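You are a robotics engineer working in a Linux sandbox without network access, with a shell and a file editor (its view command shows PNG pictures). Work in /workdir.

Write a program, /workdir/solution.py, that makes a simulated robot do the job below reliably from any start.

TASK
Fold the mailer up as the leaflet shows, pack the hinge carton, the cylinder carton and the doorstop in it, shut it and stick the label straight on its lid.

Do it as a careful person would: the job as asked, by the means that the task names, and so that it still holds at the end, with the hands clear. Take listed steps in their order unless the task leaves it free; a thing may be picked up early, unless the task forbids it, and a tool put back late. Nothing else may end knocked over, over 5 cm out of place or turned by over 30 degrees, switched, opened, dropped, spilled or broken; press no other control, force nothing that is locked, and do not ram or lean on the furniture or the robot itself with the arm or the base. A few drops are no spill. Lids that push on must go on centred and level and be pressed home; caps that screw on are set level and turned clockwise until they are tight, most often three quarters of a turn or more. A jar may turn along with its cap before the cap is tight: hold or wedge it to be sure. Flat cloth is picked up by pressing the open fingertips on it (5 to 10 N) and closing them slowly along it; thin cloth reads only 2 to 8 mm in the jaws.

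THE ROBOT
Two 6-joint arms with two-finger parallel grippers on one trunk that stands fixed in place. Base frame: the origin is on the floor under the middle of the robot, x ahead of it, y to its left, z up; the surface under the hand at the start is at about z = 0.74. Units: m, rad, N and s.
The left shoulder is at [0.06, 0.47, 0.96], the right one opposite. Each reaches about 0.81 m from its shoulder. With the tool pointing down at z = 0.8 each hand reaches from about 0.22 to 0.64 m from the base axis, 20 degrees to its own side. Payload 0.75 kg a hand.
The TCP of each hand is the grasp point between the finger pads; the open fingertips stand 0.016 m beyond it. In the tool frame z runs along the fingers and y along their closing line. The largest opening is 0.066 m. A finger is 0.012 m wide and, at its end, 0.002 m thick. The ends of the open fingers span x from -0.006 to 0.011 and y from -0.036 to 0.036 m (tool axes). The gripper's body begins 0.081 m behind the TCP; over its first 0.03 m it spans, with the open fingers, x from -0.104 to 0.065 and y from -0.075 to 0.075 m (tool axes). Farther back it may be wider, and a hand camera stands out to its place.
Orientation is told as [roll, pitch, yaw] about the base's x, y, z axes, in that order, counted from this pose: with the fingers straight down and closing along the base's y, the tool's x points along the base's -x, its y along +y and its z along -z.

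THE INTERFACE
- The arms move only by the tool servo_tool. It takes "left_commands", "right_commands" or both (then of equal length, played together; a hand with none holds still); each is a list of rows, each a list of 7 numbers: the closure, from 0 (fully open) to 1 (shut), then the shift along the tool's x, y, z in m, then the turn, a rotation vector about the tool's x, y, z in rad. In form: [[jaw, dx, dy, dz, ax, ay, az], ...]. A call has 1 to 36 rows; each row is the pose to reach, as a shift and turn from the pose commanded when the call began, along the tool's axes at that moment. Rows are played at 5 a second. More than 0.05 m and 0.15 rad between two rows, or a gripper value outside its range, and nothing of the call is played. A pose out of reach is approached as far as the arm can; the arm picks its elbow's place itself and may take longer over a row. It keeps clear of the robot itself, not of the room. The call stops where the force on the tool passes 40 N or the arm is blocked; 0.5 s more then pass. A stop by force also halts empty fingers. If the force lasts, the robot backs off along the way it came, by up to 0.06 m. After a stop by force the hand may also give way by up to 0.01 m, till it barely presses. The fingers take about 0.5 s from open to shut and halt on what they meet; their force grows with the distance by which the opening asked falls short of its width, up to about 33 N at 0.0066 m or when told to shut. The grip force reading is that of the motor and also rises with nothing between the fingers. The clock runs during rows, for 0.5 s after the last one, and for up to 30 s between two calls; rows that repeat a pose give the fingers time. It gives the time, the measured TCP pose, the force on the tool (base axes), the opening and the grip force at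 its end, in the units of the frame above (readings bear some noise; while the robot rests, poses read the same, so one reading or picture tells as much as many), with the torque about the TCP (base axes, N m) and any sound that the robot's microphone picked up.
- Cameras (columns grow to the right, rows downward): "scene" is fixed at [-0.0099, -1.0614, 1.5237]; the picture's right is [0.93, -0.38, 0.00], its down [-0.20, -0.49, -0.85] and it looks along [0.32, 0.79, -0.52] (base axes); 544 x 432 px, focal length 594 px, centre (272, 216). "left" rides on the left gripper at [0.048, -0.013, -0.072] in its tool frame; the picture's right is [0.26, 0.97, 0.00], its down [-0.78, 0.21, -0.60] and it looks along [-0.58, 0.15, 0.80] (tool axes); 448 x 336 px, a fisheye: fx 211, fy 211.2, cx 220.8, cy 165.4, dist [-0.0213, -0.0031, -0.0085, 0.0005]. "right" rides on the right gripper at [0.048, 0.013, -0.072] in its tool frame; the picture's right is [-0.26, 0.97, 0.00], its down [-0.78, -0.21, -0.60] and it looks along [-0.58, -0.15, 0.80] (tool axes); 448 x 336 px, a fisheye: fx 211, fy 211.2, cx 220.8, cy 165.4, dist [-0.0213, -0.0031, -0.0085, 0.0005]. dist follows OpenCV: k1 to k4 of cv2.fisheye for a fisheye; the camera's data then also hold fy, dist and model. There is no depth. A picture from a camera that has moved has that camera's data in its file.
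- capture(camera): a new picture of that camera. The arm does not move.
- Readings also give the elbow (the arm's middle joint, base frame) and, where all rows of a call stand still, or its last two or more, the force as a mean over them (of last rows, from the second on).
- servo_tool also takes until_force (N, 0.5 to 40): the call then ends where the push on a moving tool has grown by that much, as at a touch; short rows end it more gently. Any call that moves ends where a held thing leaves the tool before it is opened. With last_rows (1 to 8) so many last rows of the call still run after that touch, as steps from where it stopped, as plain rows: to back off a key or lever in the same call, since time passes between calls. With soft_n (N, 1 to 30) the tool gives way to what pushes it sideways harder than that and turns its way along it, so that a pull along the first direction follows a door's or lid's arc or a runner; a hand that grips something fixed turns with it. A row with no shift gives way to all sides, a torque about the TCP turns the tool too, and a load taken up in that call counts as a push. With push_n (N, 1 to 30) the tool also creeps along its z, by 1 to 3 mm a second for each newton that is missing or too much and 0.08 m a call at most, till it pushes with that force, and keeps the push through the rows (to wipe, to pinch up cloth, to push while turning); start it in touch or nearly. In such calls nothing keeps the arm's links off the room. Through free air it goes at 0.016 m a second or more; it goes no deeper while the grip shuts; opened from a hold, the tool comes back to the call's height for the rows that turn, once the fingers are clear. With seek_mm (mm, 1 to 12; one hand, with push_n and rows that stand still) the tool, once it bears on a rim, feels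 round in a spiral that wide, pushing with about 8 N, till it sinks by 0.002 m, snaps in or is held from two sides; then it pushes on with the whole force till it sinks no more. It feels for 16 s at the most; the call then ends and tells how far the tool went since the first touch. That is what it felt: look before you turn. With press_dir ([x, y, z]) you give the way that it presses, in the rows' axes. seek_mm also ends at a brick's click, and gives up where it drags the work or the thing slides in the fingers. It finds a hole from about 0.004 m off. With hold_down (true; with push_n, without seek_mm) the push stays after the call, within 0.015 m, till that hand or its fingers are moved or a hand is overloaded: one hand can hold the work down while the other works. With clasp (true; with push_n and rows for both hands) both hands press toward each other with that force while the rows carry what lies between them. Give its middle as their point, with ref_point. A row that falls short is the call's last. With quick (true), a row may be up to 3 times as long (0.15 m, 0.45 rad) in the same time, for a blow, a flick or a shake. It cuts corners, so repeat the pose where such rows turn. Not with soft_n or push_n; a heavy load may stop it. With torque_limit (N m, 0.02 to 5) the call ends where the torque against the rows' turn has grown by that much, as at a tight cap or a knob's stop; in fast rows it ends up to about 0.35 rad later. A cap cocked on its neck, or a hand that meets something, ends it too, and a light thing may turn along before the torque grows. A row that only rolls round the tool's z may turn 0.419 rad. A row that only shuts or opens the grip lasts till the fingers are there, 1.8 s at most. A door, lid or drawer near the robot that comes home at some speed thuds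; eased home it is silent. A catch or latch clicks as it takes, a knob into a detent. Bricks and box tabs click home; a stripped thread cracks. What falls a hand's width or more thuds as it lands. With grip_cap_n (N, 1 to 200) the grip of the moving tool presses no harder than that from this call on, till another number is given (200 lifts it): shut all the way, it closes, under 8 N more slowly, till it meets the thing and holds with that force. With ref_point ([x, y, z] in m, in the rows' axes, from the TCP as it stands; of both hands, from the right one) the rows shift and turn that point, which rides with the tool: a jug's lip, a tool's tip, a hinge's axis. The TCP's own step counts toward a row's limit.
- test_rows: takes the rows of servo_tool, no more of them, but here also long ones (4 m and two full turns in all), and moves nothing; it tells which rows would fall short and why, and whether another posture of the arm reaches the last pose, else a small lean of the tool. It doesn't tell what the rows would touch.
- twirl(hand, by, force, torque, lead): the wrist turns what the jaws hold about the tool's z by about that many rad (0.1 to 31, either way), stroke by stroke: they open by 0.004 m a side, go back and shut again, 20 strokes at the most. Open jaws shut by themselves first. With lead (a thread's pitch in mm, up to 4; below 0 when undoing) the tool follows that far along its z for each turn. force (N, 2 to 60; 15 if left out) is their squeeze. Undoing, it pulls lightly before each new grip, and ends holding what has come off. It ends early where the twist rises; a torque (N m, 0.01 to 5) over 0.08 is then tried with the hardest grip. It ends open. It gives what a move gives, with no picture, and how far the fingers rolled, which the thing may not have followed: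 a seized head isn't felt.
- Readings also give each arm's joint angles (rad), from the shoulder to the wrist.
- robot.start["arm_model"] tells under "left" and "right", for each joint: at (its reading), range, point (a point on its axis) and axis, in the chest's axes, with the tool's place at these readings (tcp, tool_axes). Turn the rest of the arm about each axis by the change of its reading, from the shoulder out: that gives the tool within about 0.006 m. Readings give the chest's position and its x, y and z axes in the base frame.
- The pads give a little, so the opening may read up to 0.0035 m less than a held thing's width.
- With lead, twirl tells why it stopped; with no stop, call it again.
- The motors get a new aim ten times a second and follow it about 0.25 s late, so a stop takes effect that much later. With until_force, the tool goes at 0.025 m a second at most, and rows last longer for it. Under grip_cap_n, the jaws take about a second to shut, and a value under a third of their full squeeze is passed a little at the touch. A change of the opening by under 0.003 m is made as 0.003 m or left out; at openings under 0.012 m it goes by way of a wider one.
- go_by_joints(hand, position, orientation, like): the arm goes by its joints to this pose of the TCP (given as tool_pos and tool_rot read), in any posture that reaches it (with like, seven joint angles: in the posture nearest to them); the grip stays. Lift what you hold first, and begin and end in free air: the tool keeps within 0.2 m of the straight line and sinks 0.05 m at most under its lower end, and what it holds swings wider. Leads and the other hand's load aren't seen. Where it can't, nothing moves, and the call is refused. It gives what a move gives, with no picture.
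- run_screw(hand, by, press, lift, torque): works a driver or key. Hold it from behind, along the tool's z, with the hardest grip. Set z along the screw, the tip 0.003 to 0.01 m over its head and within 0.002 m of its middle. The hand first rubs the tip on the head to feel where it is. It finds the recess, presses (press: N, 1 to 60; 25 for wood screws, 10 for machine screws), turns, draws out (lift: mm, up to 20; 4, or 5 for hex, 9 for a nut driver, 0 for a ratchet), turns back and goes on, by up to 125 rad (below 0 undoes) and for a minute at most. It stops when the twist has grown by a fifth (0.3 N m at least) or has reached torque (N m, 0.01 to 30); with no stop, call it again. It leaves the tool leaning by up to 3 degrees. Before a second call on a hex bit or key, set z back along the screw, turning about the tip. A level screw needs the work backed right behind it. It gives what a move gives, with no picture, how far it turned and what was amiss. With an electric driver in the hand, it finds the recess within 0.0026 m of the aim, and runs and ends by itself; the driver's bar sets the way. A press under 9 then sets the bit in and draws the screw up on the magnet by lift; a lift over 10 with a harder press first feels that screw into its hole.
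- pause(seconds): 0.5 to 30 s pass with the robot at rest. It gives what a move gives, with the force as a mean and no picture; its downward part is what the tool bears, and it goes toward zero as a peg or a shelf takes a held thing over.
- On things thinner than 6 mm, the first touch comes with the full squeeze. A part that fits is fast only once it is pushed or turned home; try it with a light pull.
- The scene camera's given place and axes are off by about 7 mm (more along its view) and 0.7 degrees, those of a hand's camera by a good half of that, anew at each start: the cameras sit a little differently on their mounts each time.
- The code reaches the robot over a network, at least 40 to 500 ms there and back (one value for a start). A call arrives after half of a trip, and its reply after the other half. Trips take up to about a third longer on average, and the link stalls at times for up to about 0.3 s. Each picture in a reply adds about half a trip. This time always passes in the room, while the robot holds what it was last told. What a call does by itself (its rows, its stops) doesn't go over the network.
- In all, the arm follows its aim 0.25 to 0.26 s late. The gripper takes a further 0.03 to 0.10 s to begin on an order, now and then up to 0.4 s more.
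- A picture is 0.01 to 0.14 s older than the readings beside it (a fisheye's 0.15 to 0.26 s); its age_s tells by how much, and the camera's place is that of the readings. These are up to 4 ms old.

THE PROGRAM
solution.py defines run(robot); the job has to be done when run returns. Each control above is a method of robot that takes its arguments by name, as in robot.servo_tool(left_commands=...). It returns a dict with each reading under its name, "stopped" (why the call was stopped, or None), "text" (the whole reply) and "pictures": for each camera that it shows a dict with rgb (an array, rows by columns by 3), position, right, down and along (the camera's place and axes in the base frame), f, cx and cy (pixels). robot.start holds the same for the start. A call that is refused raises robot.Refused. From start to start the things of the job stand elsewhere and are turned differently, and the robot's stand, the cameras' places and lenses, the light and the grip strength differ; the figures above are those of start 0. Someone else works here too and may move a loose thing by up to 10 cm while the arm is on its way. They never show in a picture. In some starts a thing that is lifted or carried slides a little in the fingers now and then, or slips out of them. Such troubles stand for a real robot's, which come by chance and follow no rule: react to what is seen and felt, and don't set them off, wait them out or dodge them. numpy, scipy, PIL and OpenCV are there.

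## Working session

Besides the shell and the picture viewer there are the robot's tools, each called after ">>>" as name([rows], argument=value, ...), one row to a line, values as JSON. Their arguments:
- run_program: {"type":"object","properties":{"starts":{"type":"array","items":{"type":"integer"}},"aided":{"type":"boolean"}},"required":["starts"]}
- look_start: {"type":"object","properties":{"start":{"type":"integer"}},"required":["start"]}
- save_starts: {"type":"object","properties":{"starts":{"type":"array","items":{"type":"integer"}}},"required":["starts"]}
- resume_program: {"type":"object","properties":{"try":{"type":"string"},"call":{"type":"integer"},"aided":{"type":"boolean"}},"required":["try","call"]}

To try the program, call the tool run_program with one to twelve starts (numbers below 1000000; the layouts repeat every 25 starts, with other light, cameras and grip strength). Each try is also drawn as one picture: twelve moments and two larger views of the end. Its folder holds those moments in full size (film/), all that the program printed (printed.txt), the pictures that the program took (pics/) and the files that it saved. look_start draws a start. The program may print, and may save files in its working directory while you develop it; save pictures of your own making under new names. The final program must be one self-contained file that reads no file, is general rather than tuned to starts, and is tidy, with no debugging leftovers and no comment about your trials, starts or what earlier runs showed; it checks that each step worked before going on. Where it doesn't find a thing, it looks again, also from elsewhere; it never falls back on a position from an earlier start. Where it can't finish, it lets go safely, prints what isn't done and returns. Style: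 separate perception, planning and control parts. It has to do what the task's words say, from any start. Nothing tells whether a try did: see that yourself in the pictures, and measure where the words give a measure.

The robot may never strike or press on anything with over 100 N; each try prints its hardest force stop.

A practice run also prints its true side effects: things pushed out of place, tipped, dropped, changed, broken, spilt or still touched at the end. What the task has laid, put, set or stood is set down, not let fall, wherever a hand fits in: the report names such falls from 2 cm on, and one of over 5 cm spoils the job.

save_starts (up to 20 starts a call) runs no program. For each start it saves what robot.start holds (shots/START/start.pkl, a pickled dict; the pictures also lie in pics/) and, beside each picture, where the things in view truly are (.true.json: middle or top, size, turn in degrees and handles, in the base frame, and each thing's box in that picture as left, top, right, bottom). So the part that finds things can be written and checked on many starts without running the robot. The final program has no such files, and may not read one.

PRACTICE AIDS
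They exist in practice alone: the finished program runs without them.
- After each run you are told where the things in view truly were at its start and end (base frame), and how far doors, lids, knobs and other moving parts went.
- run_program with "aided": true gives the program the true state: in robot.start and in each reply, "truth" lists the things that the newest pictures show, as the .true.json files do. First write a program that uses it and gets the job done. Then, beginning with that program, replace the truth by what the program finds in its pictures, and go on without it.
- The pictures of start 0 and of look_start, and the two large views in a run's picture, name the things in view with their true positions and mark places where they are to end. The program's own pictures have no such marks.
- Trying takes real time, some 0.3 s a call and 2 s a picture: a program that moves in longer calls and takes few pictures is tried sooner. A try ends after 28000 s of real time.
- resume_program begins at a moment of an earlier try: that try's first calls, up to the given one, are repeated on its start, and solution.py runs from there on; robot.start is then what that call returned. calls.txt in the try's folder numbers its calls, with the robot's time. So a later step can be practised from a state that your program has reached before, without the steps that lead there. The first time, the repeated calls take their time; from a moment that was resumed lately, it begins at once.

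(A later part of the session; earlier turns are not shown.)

```bash
cd /workdir; sed -n 225,340p runs/096_start302/calls.txt | awk '{printf "%s:%s:%s ", $1,$2,$4} END {print ""}'; ls runs/096_start302/pics | grep png | sed -n 50,110p | tr '\n' ' '; echo; grep -n "==" runs/097_start302/log.txt | head -30; tail -40 runs/097_start302/log.txt | cut -c1-220
```

```text
225:543.7:servo_tool 226:545.2:pause 227:545.7:capture 228:548.4:servo_tool 229:554.0:servo_tool 230:554.6:capture 231:556.3:servo_tool 232:558.3:servo_tool 233:560.4:servo_tool 234:563.4:servo_tool 235:563.9:capture 236:565.6:servo_tool 237:569.1:servo_tool 238:571.1:servo_tool 239:573.5:servo_tool 240:575.9:servo_tool 241:578.5:servo_tool 242:581.5:servo_tool 243:583.0:pause 244:583.5:capture 245:589.5:servo_tool 246:591.0:pause 247:591.5:capture 248:597.4:servo_tool 249:603.1:servo_tool 250:603.6:capture 251:605.5:servo_tool 252:608.0:servo_tool 253:610.4:servo_tool 254:611.6:servo_tool 255:613.0:servo_tool 256:617.2:servo_tool 257:619.9:servo_tool 258:625.7:servo_tool 259:627.2:pause 260:627.8:capture 261:630.3:servo_tool 262:632.3:servo_tool 263:633.8:pause 264:634.3:capture 265:639.6:servo_tool 266:641.1:pause 267:641.6:capture 268:650.3:servo_tool 269:656.0:servo_tool 270:656.5:capture 271:658.3:servo_tool 272:660.9:servo_tool 273:662.7:servo_tool 274:663.9:servo_tool 275:665.3:servo_tool 276:669.1:servo_tool 277:671.7:servo_tool 278:677.6:servo_tool 279:679.1:pause 280:679.6:capture 281:683.6:servo_tool 282:688.8:servo_tool 283:692.8:servo_tool 284:695.9:servo_tool 285:698.1:servo_tool 286:700.3:servo_tool 287:704.0:servo_tool 288:707.6:servo_tool 289:710.4:servo_tool 290:712.8:servo_tool 291:716.0:servo_tool 292:718.6:servo_tool 293:721.9:servo_tool 294:723.9:servo_tool 295:725.7:servo_tool 296:730.1:servo_tool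 297:731.7:pause 298:732.2:capture 299:737.8:servo_tool 300:739.3:pause 301:739.8:capture 302:748.4:servo_tool 303:754.1:servo_tool 304:754.6:capture 305:756.3:servo_tool 306:759.0:servo_tool 307:760.4:servo_tool 308:761.7:servo_tool 309:764.0:servo_tool 310:765.3:servo_tool 311:766.7:servo_tool 312:770.1:servo_tool 313:772.8:servo_tool 314:778.7:servo_tool 315:780.2:pause 316:780.7:capture 317:783.2:servo_tool 318:785.2:servo_tool 319:786.7:pause 320:787.2:capture 321:792.5:servo_tool 322:794.0:pause 323:794.5:capture 324:803.2:servo_tool 325:808.8:servo_tool 326:809.3:capture 327:811.1:servo_tool 328:813.7:servo_tool 329:816.0:servo_tool 330:817.2:servo_tool 331:818.7:servo_tool 332:822.5:servo_tool 333:825.2:servo_tool 334:831.1:servo_tool 335:832.5:pause 336:833.1:capture 337:835.6:servo_tool 338:837.6:servo_tool 339:839.1:pause 340:839.6:capture 
233_left.png 237_right.png 246_left.png 250_right.png 254_left.png 255_right.png 260_left.png 261_right.png 264_left.png 267_right.png 271_right.png 276_left.png 285_left.png 289_right.png 292_left.png 303_left.png 307_left.png 310_right.png 314_left.png 324_left.png 344_left.png 347_right.png 350_left.png 363_left.png 367_left.png 370_right.png 374_left.png 384_left.png 388_left.png 391_right.png 395_left.png 405_left.png 409_left.png 412_right.png 416_left.png 427_left.png 430_right.png 434_left.png 445_left.png 448_right.png 451_left.png 463_left.png 466_right.png 469_left.png 481_left.png 484_right.png 487_left.png 499_left.png 502_right.png 505_left.png 516_left.png 519_right.png 523_left.png 534_left.png 537_right.png 540_left.png 552_left.png 555_right.png 558_left.png 569_left.png 573_right.png 
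1:== 0 find everything call 0 t=0 real 0
6:== 1 fold the back wall call 21 t=40 real 45
44:== 2 fold the front wall call 98 t=233 real 237
74:== 3 fold the left front ear call 141 t=334 real 346
87:== 4 fold the left back ear call 158 t=374 real 381
99:== 5 fold the right front ear call 177 t=427 real 430
109:== 6 fold the right back ear call 194 t=468 real 465
118:== 7 roll the left side call 213 t=520 real 509
153:== end until call 276 t=668 real 661
    200 hold_down:435<fold_ear:482 l at[ -0. 201.   3.] off[-0.  1.  5.] o66.0 Fz21
  [201] fold_ear:483<attempt:194 r 0.75 [370.  84.   1.] d[ 3. -5. -0.] f=51 b=47 LfE=90/85 LbE=85 RfE=92/89
    206 fold_ear:491<attempt:194 l at[  0. 200.  66.] off[ 0.  0. -2.] o66.0 Fz-5
  [213] fold_ear:487<attempt:194 lr 0.78 0.78 [372.  84.   1.] d[ 3. -4. -1.] f=51 b=46 LfE=89/85 LbE=86 RfE=91/88 RbE=87
== 7 roll the left side call 213 t=520 real 509
    214 idle right moved [0. 2. 3.] Fz-4
  [217] drag:388<prepare:369 lr 0.74 0.77 [372.  83.   1.] d[ 3. -5. -1.] f=51 b=46 LfE=89/85 LbE=86 RfE=92/88 RbE=88
    219 drag:393<prepare:369 lr at[ 30. 201.  10.] off[0. 1. 5.] o66.0 Fz18
    220 drag:394<prepare:369 lr at[ 20. 109.  10.] off[7. 1. 6.] o66.0 Fz10
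  [223] drag:399<prepare:369 lr 0.64 0.72 [363.   3.  -0.] d[ 2. -5. -0.] f=51 b=47 LfE=89/85 LbE=87 RfE=92/88 RbE=88
    224 idle right moved [1. 1. 2.] Fz-4
    227 idle left moved [ 0. -1.  2.] Fz-3
  [229] roll_left_side:571<attempt:194 lr 0.78 0.82 [363.   3.  -0.] d[ 2. -5. -0.] f=52 b=49 LfE=89/85 LbE=86 RfE=95/88 RbE=87
    231 idle left moved [-0.  2. -1.] Fz-1
  [232] pinch_front:498<crease_left_side:543 r 0.83 [362.   3.  -0.] d[ 1. -5. -0.] f=51 b=49 LfE=89/85 LbE=86 RfE=94/88 RbE=87
    235 pinch_front:501<crease_left_side:543 r at[-58. -50.  44.] off[8. 2. 8.] o2.6 Fz6
  [237] crease_left_side:545<roll_left_side:575 l 0.78 [367.   3.  -0.] d[ 1. -5. -0.] f=87 b=48 LfE=90/85 LbE=86 RfE=93/88 RbE=87
    238 idle left moved [-1.  1. -1.] Fz3
    239 idle right moved [ 2. -2.  3.] Fz-4
    240 crease_left_side:548<roll_left_side:575 r at[-58. -49.  44.] off[ 4.  3. 10.] o2.4 Fz18
    240 idle left moved [-1. -2.  2.] Fz-6
    243 idle left moved [-1.  2. -0.] Fz-4
    244 idle right moved [0. 1. 2.] Fz-5
    247 idle left moved [ 1. -2.  3.] Fz-2
  [249] crease_left_side:542<roll_left_side:575 lr 0.77 0.82 [371.   2.  -1.] d[ 2. -5. -1.] f=69 b=50 lid=-3 LfE=89/86 LbE=87/84 Lo=40 RfE=92/88 RbE=84
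    250 idle left moved [ 0. -1.  2.] Fz-2
  [252] pinch_front:498<clamp_walls:557 l 0.87 [371.   2.  -1.] d[ 2. -5. -1.] f=67 b=50 lid=-3 LfE=89/86 LbE=87? Lo=40 RfE=92/88 RbE=84
    255 pinch_front:501<clamp_walls:557 l at[-64.  51.  36.] off[ 2. -1.  0.] o2.2 Fz2
    256 clamp_walls:558<roll_left_side:582 l at[-61.  51.  36.] off[ 0. -1.  1.] o2.2 Fz2
    258 clamp_walls:560<roll_left_side:582 r at[  1. -71.  64.] off[11.  3. 13.] o57.8 Fz9
  [262] clamp_walls:564<roll_left_side:582 l 0.61 [370.   2.  -2.] d[ 3. -5. -1.] f=87 b=90 lid=-3 LfE=89? LbE=87? Lo=37? RfE=92/89 RbE=84
    264 roll:526<roll_left_side:585 l at[ -7. 111. 104.] off[-0.  1. -1.] o8.2 Fz2
    265 roll:528<roll_left_side:585 l at[-6. 84. 25.] off[ 1. -2.  5.] o35.8 Fz4
    266 roll:530<roll_left_side:585 l at[-6. 97. 23.] off[ 1. -3.  6.] o8.5 Fz-1
    267 roll:533<roll_left_side:585 l at[-6. 97. 23.] off[ 2. -3.  6.] o8.9 Fz8
  [268] heard: click, click
    268 roll:533<roll_left_side:585 l at[-4. 98. 24.] off[ 3. -2.  7.] o11.5 Fz9
    270 idle left moved [-1.  0.  1.] Fz-5
  [276] roll_left_side:581<attempt:194 lr 0.69 0.75 [369.  -0.  -3.] d[ 1. -5. -1.] lid=-2 RfE=91 RbE=88
== end until call 276 t=668 real 661
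```

```bash
cd /workdir; cat src/d_planning.py | sed -n 1,420p
```

```text
# ======================================================================================
# Planning
# ======================================================================================

class Obstacles:
    """A cloud of points that a hand has to keep clear of, besides the table, the robot's stand and its shoulders."""

    STAND_X, STAND_Z = 0.155, 0.84
    SHOULDER, SHOULDER_RADIUS, SHOULDER_Z = (0.06, 0.47), 0.1, 1.0
    PLANES = [np.unique(ConvexHull(part).equations.round(5), axis=0) for part in gripper_parts(0)]
    LOAD = block((-48, 48), (-30, 30), (-20, 8))

    def __init__(self, clouds, loaded=False):
        self.points = np.vstack([np.empty((0, 3)), *clouds])
        self.loaded = loaded

    def clearance(self, hold, table=True):
        """How far a gripper at this hold is from the nearest obstacle (below 0: in it)."""
        parts = gripper_parts(hold.opening) + [self.LOAD] * self.loaded
        corners = hold(np.vstack(parts))
        off_shoulder = np.linalg.norm(np.abs(corners[:, :2]) - self.SHOULDER, axis=1) - self.SHOULDER_RADIUS
        least = min(np.maximum(corners[:, 0] - self.STAND_X, corners[:, 2] - self.STAND_Z).min(), 0.06,
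                    np.maximum(off_shoulder, corners[:, 2] - self.SHOULDER_Z).min(),
                    corners[:, 2].min() - TABLE_Z if table else 1.0)
        points = hold.inverse()(self.points)
        points = points[(np.abs(points - (-0.025, 0, -0.115)) < (0.145, 0.135, 0.185)).all(1)]
        for k, part in enumerate(parts):
            gaps = np.maximum(part.min(0) - points, points - part.max(0)).max(1)
            if k in (0, 2):
                near = points[gaps < least] - EY * (1 - k) * hold.opening / 2
                gaps = np.maximum(gaps[gaps < least], (near @ self.PLANES[k][:, :3].T + self.PLANES[k][:, 3]).max(1))
            least = gaps.min(initial=least)
        return least


def arm_cloud(estimator, hand, q, opening):
    """Points on a gripper and its forearm."""
    hold = estimator.tip(hand, q)
    parts = gripper_parts(opening)
    fingers = [np.linspace(part[:4], part[-4:], 5).reshape(-1, 3) for part in parts[0:3:2]]
    joints = estimator.kinematics[hand].chain(q)[1]
    forearm = np.linspace(joints[2], joints[4], 16)[:, None] + np.vstack([np.eye(3), -np.eye(3)]) * 0.03
    return np.vstack([hold(np.vstack(fingers + [box_cloud(part) for part in parts[4:]])), forearm.reshape(-1, 3)])


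def find_route(estimator, hand, start, goal, openings, obstacles, margin):
    """Joint readings, from `start` to `goal`, between which the hand can move straight with room to spare.
    On the way it changes from the first of two openings to the second."""
    def length(a, b):
        return np.linalg.norm((a - b) * (0.5, 0.5, 0.35, 0.15, 0.25, 0.12))

    def hold(q):
        nearly_there = length(q, goal) < 0.3 * length(q, start)
        return Hold(estimator.tip(hand, q), openings[1] if nearly_there else max(openings))

    nodes, ends = [start, goal], [hold(start), hold(goal)]
    tight = [min(obstacles.clearance(end), margin) - 1.5 * MM for end in ends]
    for q, end in zip((start, goal), ends):
        out, other = EY * SIDE[hand], ends[end is ends[0]]
        shifts = [EZ * 0.04, EZ * 0.09, EZ * 0.15, -end.R[:, 2] * 0.05, -end.R[:, 2] * 0.1,
                  out * 0.1, out * 0.2, out * 0.1 + EZ * 0.08, out * 0.2 + EZ * 0.08,
                  -EX * 0.04 + EZ * 0.08, -EX * 0.06 + out * 0.12 + EZ * 0.08, other.p - end.p + EZ * 0.08,
                  np.array([0.33, SIDE[hand] * 0.3, 0.92]) - end.p]
        found = (estimator.joints_for(hand, end.shifted(shift), q) for shift in shifts)
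        nodes += [q for q in found if q is not None and q[2] > 0.25 and obstacles.clearance(hold(q)) > margin * 0.8]

    def free(a, b):
        shares = np.linspace(0, 1, int(length(a, b) / 0.012) + 3)[1:-1]
        for share in shares[np.argsort(np.arange(len(shares)) % 4, kind="stable")]:
            q = a + (b - a) * share
            wanted = min(margin * 0.8, *(room + 0.12 * length(q, end) for room, end in zip(tight, (start, goal))))
            if obstacles.clearance(hold(q)) < wanted:
                return False
        return True

    queue, reached = [(0.0, 0.0, [0])], set()
    while queue:
        _, cost, path = heapq.heappop(queue)
        last = nodes[path[-1]]
        if path[-1] in reached or (len(path) > 1 and not free(nodes[path[-2]], last)):
            continue
        if path[-1] == 1:
            return [nodes[k] for k in path]
        reached.add(path[-1])
        for k, node in enumerate(nodes):
            if k not in reached:
                further = cost + length(last, node) + 0.01
                heapq.heappush(queue, (further + length(node, goal), further, path + [k]))
    return None


def slack(estimator, hand, holds, frames=None):
    """How freely an arm goes through some holds, from 0 (not at all) to 1; for each of some frames, if given."""
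    p, R = np.array([hold.p for hold in holds]), np.array([hold.R for hold in holds])
    if frames is not None:
        p, R = frames[0][:, None] + p @ frames[1].transpose(0, 2, 1), frames[1][:, None] @ R
    q = estimator.postures(hand, p, R)
    low, high = estimator.kinematics[hand].limits.T
    low = np.maximum(low, (-4, -4, Kinematics.STRAIGHT, -4, 0.2, -4))
    room = (np.minimum(q - low, high - q) / (0.3, 0.1, 0.35, 0.3, 0.2, 0.3)).min((-1, -2))
    return (room * (np.abs(np.diff(q, axis=-2)).max((-1, -2), initial=0) < 2.5)).clip(0, 1)


def leaflet_cloud(place):
    board = on_table(*place) @ Pose(R=turn(EY * 26 * DEG))
    return board(box_cloud(block((0, 0), (-215, 215), (0, 310))))


def feeder_cloud(label_place):
    body, tongue = block((-19, 108), (-62, 62), (0, 76)), block((-40, -19), (-31, 31), (75, 76))
    return on_table(*label_place)(np.vstack([box_cloud(body, 0.012), box_cloud(tongue, 0.012)]))


def thing_cloud(thing):
    x, y, z = thing.size / MM / (2, 2, 1)
    return thing.pose(thing.points if thing.round else box_cloud(block((-x, x), (-y, y), (0, z)), 0.008))


def stand_cloud(estimator):
    """The edge of the robot's stand, as near as it seems to either arm by its own readings."""
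    errors = []
    for hand, kinematics in estimator.kinematics.items():
        low = at((260, 140, 30), leaning(-90, 45, 0)).sided(hand).moved(on_table(0, 0, 0))
        q = estimator.postures(hand, low.p, low.R)
        errors.append((estimator.tool(hand, q)(-EZ * 0.08) - kinematics.forward(q)(-EZ * 0.08))[0])
    return box_cloud(block((157, 157), (-500, 500), (740, 845)), 0.015) + EX * max(*errors, 0.003)


def table_frames(places):
    """The origins and the axes of frames on the table, for an array of places (x, y, yaw)."""
    x, y, yaw = np.transpose(places)
    return np.column_stack([x, y, 0 * x + TABLE_Z]), Rotation.from_rotvec(yaw[:, None] * EZ).as_matrix()


class Work:
    """One way to do a step. `strokes` lists what the hands do, as (hand, holds laid out for the left hand);
    `shapes` lists the shapes that the mailer takes."""

    CELL, CORNER, SIZE = 6 * MM, np.array([-0.33, -0.48, 0.0]), (126, 160, 36)

    def __init__(self, strokes, shapes):
        self.strokes = [(hand, [hold.sided(hand) for hold in holds]) for hand, holds in strokes]
        self.shapes = shapes

    def distance(self):
        """For each cell round the mailer, how far off the room is that the work takes (mm)."""
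        points = [folded(shape).cloud() - EZ * TABLE_Z for shape in self.shapes]
        shares = np.linspace(0, 1, 5)[:, None, None, None]
        fingers, body = gripper_parts(0)[:4], np.vstack([box_cloud(part, 0.01) for part in gripper_parts(0)[4:]])
        fingers = [(part[:, None] * shares + part[None] * (1 - shares)).reshape(-1, 3) for part in fingers]
        for _, holds in self.strokes:
            for hold in holds[:1] + resample(holds[0], holds[1:] or holds, 0.08, 0.5):
                spread = [finger + EY * side * hold.opening / 2 for finger, side in zip(fingers, (1, 1, -1, -1))]
                points.append(hold(np.vstack(spread + [body])))
        free = np.ones(self.SIZE, bool)
        cells = np.round((np.vstack(points) - self.CORNER) / self.CELL).astype(int)
        cells[:, 2] = cells[:, 2].clip(0)
        free[tuple(cells[((cells >= 0) & (cells < self.SIZE)).all(1)].T)] = False
        return (distance_transform_edt(free) * self.CELL / MM).clip(0, 100).astype(np.uint8)

    def room(self, places, points):
        """How near the work comes to each point (columns), with the mailer at each place (rows)."""
        origins, axes = table_frames(places)
        cells = ((points - origins[:, None]) @ axes - self.CORNER) / self.CELL + EZ * 1e-3
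        return map_coordinates(self.distance, np.moveaxis(cells, -1, 0), float, order=1, cval=100) * MM

    def cost(self, estimator, places, fixed):
        """How awkward the work is with the mailer at each place; infinite where it cannot be done."""
        frames = table_frames(places)
        free = np.min([slack(estimator, hand, holds, frames) for hand, holds in self.strokes], 0)
        room = np.zeros(len(places))
        room[free > 0] = self.room(places[free > 0], fixed).min(1)
        cost = 3 * (1 - free) ** 2 + 4 * ((0.028 - room).clip(0) / 0.02) ** 2
        return np.where(room > 0.007, cost, np.inf)


class Sites:
    """Where the mailer should lie for each step, so that the arms reach and it is seldom moved."""

    GRID = np.mgrid[0.285:0.41:0.01, -0.08:0.19:0.015, -30:31:5].reshape(3, -1).T * (1, 1, DEG)
    SCALE, MOVE = np.array([0.04, 0.12, 25 * DEG]), 1.2

    def __init__(self, estimator, steps, fixed):
        self.estimator, self.steps, self.things, self.stand = estimator, steps, fixed, stand_cloud(estimator)
        self.shun_stand(0)

    def shun_stand(self, by):
        """Rate all places, keeping farther off the robot's stand than so far."""
        self.stand = self.stand + EX * by
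        self.fixed = np.vstack([self.stand, *self.things])
        self.costs = {step: np.concatenate([self.rate(step, places).min(0) for places in np.array_split(self.GRID, 24)])
                      for step in self.steps}

    def rate(self, step, places):
        odd = 0.15 * (((places - (0.36, 0.02, 0)) / self.SCALE) ** 2).sum(1)
        return np.array([work.cost(self.estimator, places, self.fixed) + odd + 0.05 * k
                         for k, work in enumerate(self.steps[step])])

    def course(self, first, place, reluctance=0.0):
        """For a step and all that follow it: the mailer's place and the way to work there.
        `reluctance` adds to the cost of moving the mailer for that first step."""
        steps = list(self.steps)[list(self.steps).index(first):]
        places = np.vstack([place, self.GRID])
        values = [np.zeros(len(places))]
        for step in steps[::-1]:
            here = np.r_[self.rate(step, places[:1]).min(0), self.costs[step]].clip(0, 100)
            values.insert(0, here + np.minimum(values[0], values[0].min() + self.MOVE))
        k, course = 0, []
        for step, value in zip(steps, values):
            if value[k] > value.min() + self.MOVE + reluctance * (step == first):
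                k = np.argmin(value + 0.1 * np.linalg.norm((places - places[k]) / self.SCALE, axis=1))
            course.append((places[k], self.steps[step][self.rate(step, places[k:k + 1]).argmin()]))
        return course


def between(start, end, step=0.02):
    """Places on the table from one to another."""
    return np.linspace(start, end, int(np.linalg.norm((end - start) * (1, 1, 0.25)) / step) + 2)


def room_for(course, place, points):
    """How far each point stays from the mailer and the hands, all through a course."""
    room = np.full(len(points), 0.1)
    for site, work in course:
        room = np.minimum(room, work.room(site[None], points)[0])
        if (site != place).any():
            room = np.minimum(room, (work if "left top" in work.shapes[0] else BLANK).room(between(place, site), points).min(0))
        place = site
    return room


BLANK = Work([], [{}])


# Strokes are laid out for the left hand, in the mailer's frame, in mm and degrees.

def at(point, axes, opening=66.0, finger=0):
    """The hold that puts one fingertip (+1 or -1 along the tool's y), or their middle, at a point."""
    middle = np.asarray(point, float) - axes[:, 1] * finger * opening / 2
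    return Hold(Pose(middle * MM, axes), opening * MM)


def lowest(hold):
    return hold(np.vstack(gripper_parts(hold.opening)))[:, 2].min()


def resting(hold, z):
    """The same hold at the height at which its lowest point is at z."""
    return hold.shifted(EZ * (z * MM - lowest(hold)))


def folded(angles):
    """The mailer in its own frame (on the table), with some creases folded by degrees."""
    return Mailer((0, 0, 0), {hinge: angles.get(hinge, 0) * DEG for hinge in HINGES})


def on_panel(name, angles, point, axes=np.eye(3)):
    """A pose that rides on a panel, given as if the blank lay flat."""
    shape = folded(angles)
    return shape.base.inverse() @ shape.frame[name] @ Pose(np.array(point) * MM, axes)


def rolled_side(hand):
    return {f"{hand} {part}": angle for part, angle in (("front ear", 90), ("back ear", 90), ("outer", 90), ("top", 81), ("inner", 99))}


def side_spans(hand):
    """The angles that a side may have after a roll that has not clicked."""
    return {f"{hand} outer": range(0, 96, 5), f"{hand} inner": range(0, 111, 5)}


WALLS_UP = {"front": 60, "back": 50, "lid": -8}
HALF_TRAY = {"front": 90, "back": 90, "lid": -1, **rolled_side("left")}
TRAY = {**HALF_TRAY, **rolled_side("right")}
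SHUT_LID = {"lid": 91, "tuck": 89, "left wing": 89, "right wing": 89}

LOOKOUTS = [at((370, 340, 230), leaning(0, 0, 0)), at((450, 320, 210), leaning(0, 0, -50))]
SEARCHES = [at((300, 470, 200), leaning(0, 0, 0)), at((380, 180, 260), leaning(0, 10, -30)), at((420, 330, 200), leaning(0, 0, -170))]
CALIBRATION = [at(point, leaning(*lean)) for point, lean in (
    ((0, 170, 170), (0, 0, -20)), ((-20, 160, 110), (-60, 30, -90)), ((20, 150, 100), (-90, 30, -20)),
    ((90, 130, 110), (-30, 25, -140)), ((-50, 140, 80), (0, 15, 10)))]
VIEWPOINTS = [at((-45, 150, 160), leaning(-70, 15, -60)), at((-60, 190, 120), leaning(-60, 30, -40)),
              at((0, 200, 150), leaning(-90, 20, -100))]
PADS = [resting(at((x, y, 0), leaning(-55, tilt, looking)), 2.8) for tilt in (0, 18)
        for x, y in ((0, 125), (0, 165), (35, 135), (30, 200), (-20, 75), (95, 128), (190, 112)) for looking in (-20, 20, -60)]


def choose_pad(estimator, hand, mailer, places, fixed):
    """Where a hand can bear on flat card all the way through some places, or None."""
    frames, obstacles, rated = table_frames(places), Obstacles(fixed), []
    card = mailer.base.inverse()(mailer.cloud())
    standing = Obstacles([mailer.base(card[card[:, 2] > 0.008])])
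    for k, pad in enumerate(PADS):
        pad = pad.sided(hand)
        if pad.p[0] < 0.06 or mailer.degrees("back") < 5:
            free = slack(estimator, hand, [pad.shifted(EZ * z) for z in (-0.01, 0.07)], frames).min()
            room = min(*(obstacles.clearance(pad.moved(on_table(*place)), False) for place in places[[0, -1]]),
                       *(standing.clearance(pad.shifted(EZ * z).moved(mailer.base), False) for z in (0, 0.03, 0.06)))
            if free > 0.02 and room > 0.008:
                rated.append((0.02 * k + (1 - free) ** 2 + max(0.035 - room, 0) * 50, k))
    return PADS[min(rated)[1]] if rated else None


def side_hold(y):
    """Open fingertips that bear on the flat side, to keep the mailer in place."""
    return resting(at((0, y, 0), leaning(-90, 2, 90)), 2.8)


class Flap:
    """A flap whose crease runs along x, worked by a hand whose jaws close across that crease."""

    def __init__(self, crease, length, looking):
        self.crease, self.length, self.looking = np.array([*crease, 0.0]), length, looking
        self.finger = int(np.sign(self.axes(0)[1, 1]))

    def axes(self, tilt, forward=0):
        return turn(-EX * tilt * DEG) @ leaning(0, forward, self.looking)

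    def point(self, radius, angle, behind=1.4):
        """A point at or `behind` the middle of the card when the flap is folded up by `angle`."""
        c, s = np.cos(angle * DEG), np.sin(angle * DEG)
        return self.crease + EY * (radius * c + behind * s) + EZ * (1.4 + radius * s - behind * c)


class WallFold(Work):
    """The front or back wall is folded by one of its ears: the ear is prised off the table,
    a finger scoops it up, and the jaws lead it round, well past upright, as the card springs back."""

    ANGLES = (0, 22, 44, 66, 88, 110, 132, 146)
    EAR_BEND = (45, 45, 30, 15, 0, -15, -30, -38)
    SWIVEL = {"back": (0, 15, 30, 45, 45, 45, 45, 45), "front": (-8, 10, 29, 43, 47, 52, 52, 52)}

    def __init__(self, wall, hand, held_at):
        self.wall, self.hand, self.sign = wall, hand, 1 if wall == "back" else -1
        self.holder = side_hold(held_at)
        self.ear = Flap((self.sign * 95, 100), 55.4, 180 if wall == "back" else 0)
        self.approach, self.touch, self.rock, self.clear = self._prise(15 if wall == "back" else 0)

        def finger(radius, angle, tilt):
            return at(self.ear.point(radius, angle), self.ear.axes(tilt, self.SWIVEL[wall][0]), 30, self.ear.finger)

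        self.scoop = [resting(finger(55.4 + gap, 0, 42), z) for gap, z in ((15, 45), (13, 7), (10, 0), (-6, 0))]
        self.lift = [finger(*row, 45) for row in ((49, 15), (48, 28), (42, 38), (28, 44))] + [self.fork(0, 5)]
        self.fold = [self.fork(angle, 5) for angle in (*range(11, 133, 11), 139, 146)]
        self.ease = [self.fork(angle, 10) for angle in (132, 110, 88, 77)]
        out = self.fork(77, 14)
        self.leave = [out, out.backed(0.045), out.backed(0.045).shifted(EZ * 0.06)]
        super().__init__([(hand, self.approach + self.touch + self.rock + self.clear), (OTHER[hand], [self.holder]),
                          (hand, self.scoop + self.lift + self.fold + self.ease + self.leave)],
                         [{"back": angle} for angle in (0, 15, 30, 45)] if wall == "back" else [WALLS_UP])

    def _prise(self, forward):
        """One finger on the table at the ear's edge, one on the card behind its crease; then rock."""
        flap = Flap(self.ear.crease[:2], 55.4, 0)
        corner = EZ * 5 * np.sin(forward * DEG)
        anchor = flap.crease + EY * (flap.length + 1 - 66) + EZ * 2.8

        def edge(gap, z):
            return at(flap.point(flap.length + gap, 0) + EZ * z + corner, flap.axes(7, forward), 66, flap.finger)

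        def rocked(angle):
            span = flap.point(flap.length + 1, angle) - anchor
            axes = flap.axes(-np.arctan2(span[2], span[1]) / DEG, forward)
            return at(anchor + corner, axes, np.linalg.norm(span), -flap.finger).opened(0.056)

        rock = [rocked(angle) for angle in np.linspace(0, 35, 8)]
        last = rock[-1].opened(MAX_OPENING)
        return ([edge(12, 70), edge(8, 8)], [edge(7, 0), edge(6, 0.9), edge(-1.5, 0.9)], rock,
                [last.backed(0.03), last.shifted(EZ * 0.08)])

    def scoop_under(self, ear_angle):
        """The way under an ear that stands off the table by an angle."""
        return [hold.shifted(EZ * 0.35 * self.ear.length * MM * np.sin(ear_angle * DEG)) for hold in self.scoop]

    def fork(self, angle, opening):
        """The hold on the ear with its wall at `angle`."""
        bend, swivel = (np.interp(angle, self.ANGLES, table) for table in (self.EAR_BEND, self.SWIVEL[self.wall]))
        axes = turn(-EZ * self.sign * swivel * DEG) @ leaning(-90, 90, self.ear.looking)
        ear = f"left {self.wall} ear"
        return Hold(on_panel(ear, {self.wall: angle, ear: bend}, (self.sign * 97, 126, 1.4), axes), opening * MM)


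def sweep(flap, angles, point, axes, last):
    """Shut fingers push a flap round from behind to the angle `last`: the way there and the way back."""
    def key(angle, behind):
        return Hold(Pose(on_panel(flap, {**angles, flap: angle}, (*point, -behind)).p, axes), 0.0)

    first = key(0, 35)
    first = resting(first, max(lowest(first) / MM, 3))
    push = [key(angle, np.interp(angle, (10, 90), (14, 3))) for angle in np.linspace(10, last, 7)]
    return [first.backed(0.05), first] + push, [push[-3], push[-4], push[-4].backed(0.07)]


class EarSweep(Work):
    """An ear is pushed flat against the inside of its wall, so that it stays square to it."""

    def __init__(self, wall, hand, swivel, held_at):
        self.wall, self.hand, self.swivel, self.name = wall, hand, swivel, f"{hand} {wall} ear"
        self.holder = side_hold(held_at)
        super().__init__([(hand, sum(self.stroke(WALLS_UP[wall], 165), [])), (OTHER[hand], [self.holder])], [WALLS_UP])

    def stroke(self, wall_angle, last):
        x, axes = (90, (-90, 42, 180 - self.swivel)) if self.wall == "back" else (-90, (-92, 45, self.swivel))
        return sweep(f"left {self.wall} ear", {self.wall: wall_angle}, (x, 141), leaning(*axes), last)


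def wing_sweep(last):
    return sweep("left wing", {"back": 89}, (196, 134), leaning(-72, 55, 180), last)


def front_hold(x=-61.5, z=36, opening=0):
    """The hold on the front wall from above."""
    return at((x, 52, z), leaning(0, 0, 90), opening)


def front_take(x):
    """The way to a pinch on the front wall, whose top edge is at x; the closing jaws stand the wall up."""
    middle = min(x + 15, -66)
    return [front_hold(middle, 90, 66), front_hold(middle, 36, 66), front_hold(-66, 36, 8)]
```

```bash
cd /workdir; cat src/d_planning.py | sed -n 420,560p; grep -n "def make_steps" -A45 src/d_planning.py
```

```text
    return [front_hold(middle, 90, 66), front_hold(middle, 36, 66), front_hold(-66, 36, 8)]


def front_leave(x):
    """Let go of the front wall, which is going to stand with its top edge near x."""
    return [front_hold(x / 2 - 31, 40, 30), front_hold(x, 45, 56), front_hold(x, 130, 56)]


def ear_clamp(wall_angle, roll):
    """Level, spread fingers. One bears on the back ear's top edge and draws its wall up, till the other
    lies on the front ear. They are rolled by some degrees toward the first. Return the ways on, along and off."""
    axes = turn(EY * roll * DEG) @ leaning(-90, 75, -90)
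    knees = [on_panel("left back ear", {"back": angle, "left back ear": 84}, (120.5, 132.6, 1.4)).p / MM
             for angle in np.linspace(wall_angle, 96, 8)]
    draw = [at(knee + (-33, 4, 0) - axes @ (11, 0, -32), axes, 58) for knee in knees]
    return ([draw[0].shifted(EZ * 0.05 + EY * 0.03), draw[0].shifted(EZ * 0.015)], draw,
            [draw[-2].shifted(EZ * 0.03), draw[-2].shifted(EZ * 0.07 + EY * 0.05)])


class SideFold:
    """A side is scooped up while the other hand tilts the mailer, stood up and rolled over the ears.
    Then the jaws close on the double wall and rock it, till its tabs drop into their slots."""

    def __init__(self):
        side = self.flap = Flap((0, 103.2), 129.4, 0)

        def outer_finger(radius, angle, tilt, forward):
            return at(side.point(radius, angle, 2) - EX * 10, side.axes(tilt, forward), 50, side.finger)

        def inner_finger(y, z, tilt, forward, opening):
            return at((-7, y, z), side.axes(tilt, forward), opening, -side.finger)

        def under(radius, angle, tilt=40, forward=0):
            return inner_finger(*side.point(radius, angle, 4)[1:], tilt, forward, 8)

        def rolled(angle, radius, tilt, opening):
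            c, s = np.cos(angle * DEG), np.sin(angle * DEG)
            return inner_finger(103.2 - 3.5 * (1 - c) - radius * s + 3 * c, 64.6 + 3.5 * s + radius * c + 3 * s,
                                tilt, 22, opening)

        self.first_scoop = [outer_finger(*row, 38, 0) for row in ((150, 25), (146, 5.5), (114, 7), (113, 18), (113, 32))]
        self.crease = [outer_finger(113, *row) for row in ((46, 35, 3), (60, 28, 10), (74, 22, 18), (88, 20, 22))]
        self.back_off = [outer_finger(*row) for row in ((113, 65, 24, 15), (113, 45, 30, 8), (160, 40, 30, 8))]
        self.low_scoop = [under(*row) for row in ((146, 30), (144, 9), (123, 9), (122, 20), (122, 30))]
        self.high_scoop = [under(*row) for row in ((190, 42), (168, 30), (118, 44))]
        self.stand = [under(120, 45, 40, 2), under(118, 60, 30, 10), under(114, 75, 22, 18), rolled(0, 42, 20, 8)]
        self.roll = {row[0]: rolled(*row) for row in ((25, 41, 18, 35), (50, 40, 15, 62), (75, 40, 10, 66), (100, 41, 5, 66),
                                                      (120, 47, 0, 59), (138, 52, 0, 45), (152, 54, 0, 36))}
        self.rejoin = rolled(112, 50, 5, 55)
        low, *self.rock = (at((-7, 99.8, z), side.axes(tilt, 22), 0) for tilt, z in (
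            (0, 17), (-6, 17), (-12, 17), (6, 17), (-12, 17), (0, 21), (8, 17), (-6, 15), (-15, 17), (0, 15)))
        self.squeeze = [low.shifted(-EY * 0.005).opened(0.018), low]
        self.leave = [low.shifted(EZ * 0.015).opened(0.036), low.shifted(EZ * 0.015).opened(0.036).backed(0.075)]
        self.rolling = self.stand + self.roll_from(0) + self.squeeze + self.rock + self.leave

    def roll_from(self, curl):
        return [hold for angle, hold in self.roll.items() if angle > (curl if curl < 75 else 125)]

    def stand_curled(self, outer, curl):
        """The way to stand up a side that has sprung back from a roll, with its end curled inward by some degrees."""
        side, angles = self.flap, np.linspace(outer, 88, 4)

        def by_end(angle, gap, opening):
            shape = {"left outer": angle, "left top": curl * 0.6, "left inner": curl * 0.4}
            return at(on_panel("left inner", shape, (-7, 208, -gap)).p / MM, side.axes(16, 22), opening, -side.finger)

        def by_wall(angle, gap, tilt, forward):
            return at(side.point(52, angle, gap) - EX * 7, side.axes(tilt, forward), 60, side.finger)

        if curl < 75:
            holds = [by_end(*row) for row in zip(angles, (12, 2, 2, 2), (20, 20, 40, 62))]
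        else:
            holds = [by_wall(*row) for row in zip(angles, (9, 2, 2, 2), (44, 34, 24, 15), (0, 7, 16, 22))] + [self.rejoin]
        return [holds[0].backed(0.05)] + holds


SIDE_FOLD = SideFold()
WALL_PINCHES = [at((-7, 99.8, 32), leaning(0, 8, 180), 0), at((-34, 99.8, 34), leaning(0, 12, 0), 0)]


class SecondSide(Work):
    """The left hand pinches the finished double wall and tilts the mailer, for the right hand to get under its side."""

    def __init__(self, pinch):
        self.pinch = pinch
        self.tilt = [pinch.moved(about(EY * 0.1046, -EX * angle * DEG)) for angle in (6, 12, 18, 24)]
        super().__init__([("right", SIDE_FOLD.high_scoop + SIDE_FOLD.rolling), ("left", [pinch] + self.tilt)], [HALF_TRAY])


def on_tuck(lid, tuck, radius, y, behind=-1.4):
    """A point of the tuck flap, `radius` from its crease."""
    return on_panel("tuck", {"back": 89, "lid": lid, "tuck": tuck}, (244.3 + radius, y, -behind)).p / MM


def on_lid(lid, radius, y):
    """A point of the lid's outer face, `radius` from its crease."""
    return on_panel("lid", {"back": 89, "lid": lid}, (124.7 + radius, y, 0)).p / MM


def top_pinch(lean):
    """The way to a pinch from above on the upright tuck flap, deep enough to take in the lid's edge."""
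    axes = turn(-EX * lean * DEG) @ leaning(0, -1, -90)
    above, down = (at(on_tuck(0, 0, radius, 62), axes, 50) for radius in (20, -8))
    return [above.shifted(EY * 0.065), above, down]


def tuck_pinch(lid, tuck, opening, y=78):
    """The hold on the tuck flap from its side."""
    return at(on_tuck(lid, tuck, 26, y), turn(-EY * (lid + tuck - 1) * DEG) @ tool_axes(-EY, -EZ), opening)


TOP_PINCHES = [top_pinch(lean) for lean in (0, 10, 20)]
TUCK_TAKE = [tuck_pinch(0, 0, 30, y) for y in (125, 95, 78)]
TUCK_FOLD = [tuck_pinch(*angles, 0) for angles in ((15, 20), (30, 55), (42, 95), (52, 65), (61, 45), (45, 42), (32, 44))]
TUCK_LEAVE = [tuck_pinch(32, 44, 14), tuck_pinch(32, 44, 14, 125)]
TUCK_VIEW = at((-60, 130, 190), leaning(-60, 25, -90), 60)
BACKSTOPS = [[at((67 + gap, y, 33), tool_axes(-np.array(backward), EX), opening) for gap in (14, -2)]
             for y, backward, opening in ((28, (0.38, 0.6, 0.7), 54), (42, (0.34, 0.72, 0.6), 46), (55, (0.3, 0.78, 0.55), 40))]


def lid_cradle(lid, tuck):
    """One finger folds the tuck flap and leads it in behind the front wall; the other shuts the lid."""
    def axes(tilt):
        return turn(-EY * tilt * DEG) @ leaning(-90, 14, -90)

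    def both(lid, tuck, radius, tilt, opening):
        return at(on_tuck(lid, tuck, radius, -16, 1), axes(tilt), opening, -1)

    first = both(lid, tuck, 36, 20, 50)
    fold = [both(*row) for row in ((43, 50, 38, 24, 50), (51, 60, 38, 28, 50), (53, 74, 38, 32, 50),
                                   (54, 90, 38, 36, 50), (55, 106, 38, 40, 46), (56, 122, 38, 42, 38),
                                   (63, 121, 37, 42, 36), (69, 114, 33, 42, 36))]
    shut = [at(on_lid(angle, 90, -16), axes(tilt), 40, 1) for angle, tilt in ((76, 25), (84, 5), (91, -5))]
    return [first.shifted(EZ * 0.02), first] + fold, shut


def in_box(y, z, opening=0.0, pitch=5):
    """A hold inside the open box, with the camera turned away from the lid."""
    return at((2, y, z), leaning(0, pitch, 180), opening)


621:def make_steps():
622-    """For each step that needs the mailer at a fitting place, the ways to do it."""
623-    steps, side = {}, SIDE_FOLD
624-    for wall in ("back", "front"):
625-        steps[wall] = [WallFold(wall, hand, held_at) for hand in HANDS for held_at in (212, 182)]
626-    for hand in HANDS:
627-        for wall in ("front", "back"):
628-            steps[f"{hand} {wall} ear"] = [EarSweep(wall, hand, swivel, 200) for swivel in (30, 15, 0)]
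629-    steps["left side"] = [Work([("left", side.first_scoop + side.crease + side.back_off), ("right", front_take(-95)),
630-                                ("left", side.low_scoop + side.rolling), ("left", front_take(-95)), ("right", sum(ear_clamp(48, 2)[:2], []))],
631-                               [WALLS_UP])]
632-    steps["right side"] = [SecondSide(pinch) for pinch in WALL_PINCHES]
633-    strokes = [("right", sum(lid_cradle(27, 45), [])), ("left", BACKSTOPS[0]), ("right", TUCK_TAKE + TUCK_FOLD + TUCK_LEAVE),
634-               ("left", LID_HOLDS[0][1:]), ("left", [in_box(-43, 5, 50, 8), in_box(38, 5, 60, 8)])]
635-    strokes += [(hand, holds) for hand in HANDS for holds in (TOP_PINCHES[0], wing_sweep(174)[0])]
636-    steps["box"] = [Work(strokes, [TRAY])]
637-    return steps
638-
639-
640-STEPS = make_steps()
641-
642-
643-def grasps(thing):
644-    """Holds on a thing in its own frame, the plainest first, each with its pitch if it also suits the box."""
645-    leans = [(pitch, 0) for pitch in (8, 13, 3, 20, -8, 28, -18, 35, -28, -35)]
646-    leans += [(pitch, roll) for size in (8, 16) for roll in (size, -size) for pitch in (8, 20, -10, 32, -25)]
647-    for pitch, roll in leans:
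648-        for look in range(0, 360, 15 if thing.round else 180):
649-            axes = turn(EZ * look * DEG) @ turn(EX * roll * DEG) @ leaning(180, pitch, 0)
650-            yield resting(at((0, 0, 0), axes), 4), pitch if 0 < pitch < 15 and not roll else None
651-
652-
653-def choose_grasp(estimator, thing, obstacles):
654-    """The plainest grasp that the left hand reaches with room for its fingers, or None."""
655-    rated = []
656-    for k, (hold, pitch) in enumerate(grasps(thing)):
657-        there = hold.moved(thing.pose)
658-        free = slack(estimator, "left", [there, there.shifted(EZ * 0.09)])
659-        if free > 0.05:
660-            room = min(obstacles.clearance(there.shifted(EZ * z), table=False) for z in (0, 0.03))
661-            rated.append(((pitch is None) + k * 0.004 + (1 - free) ** 2 + max(0.004 - room, 0) * 300, k, hold, pitch))
662-    return min(rated)[2:] if rated else None
663-
664-
665-def parking_place(estimator, thing, hold, room, table):
666-    """A place for a thing, held by `hold`, where it is out of the way and easy to pick up again.
```

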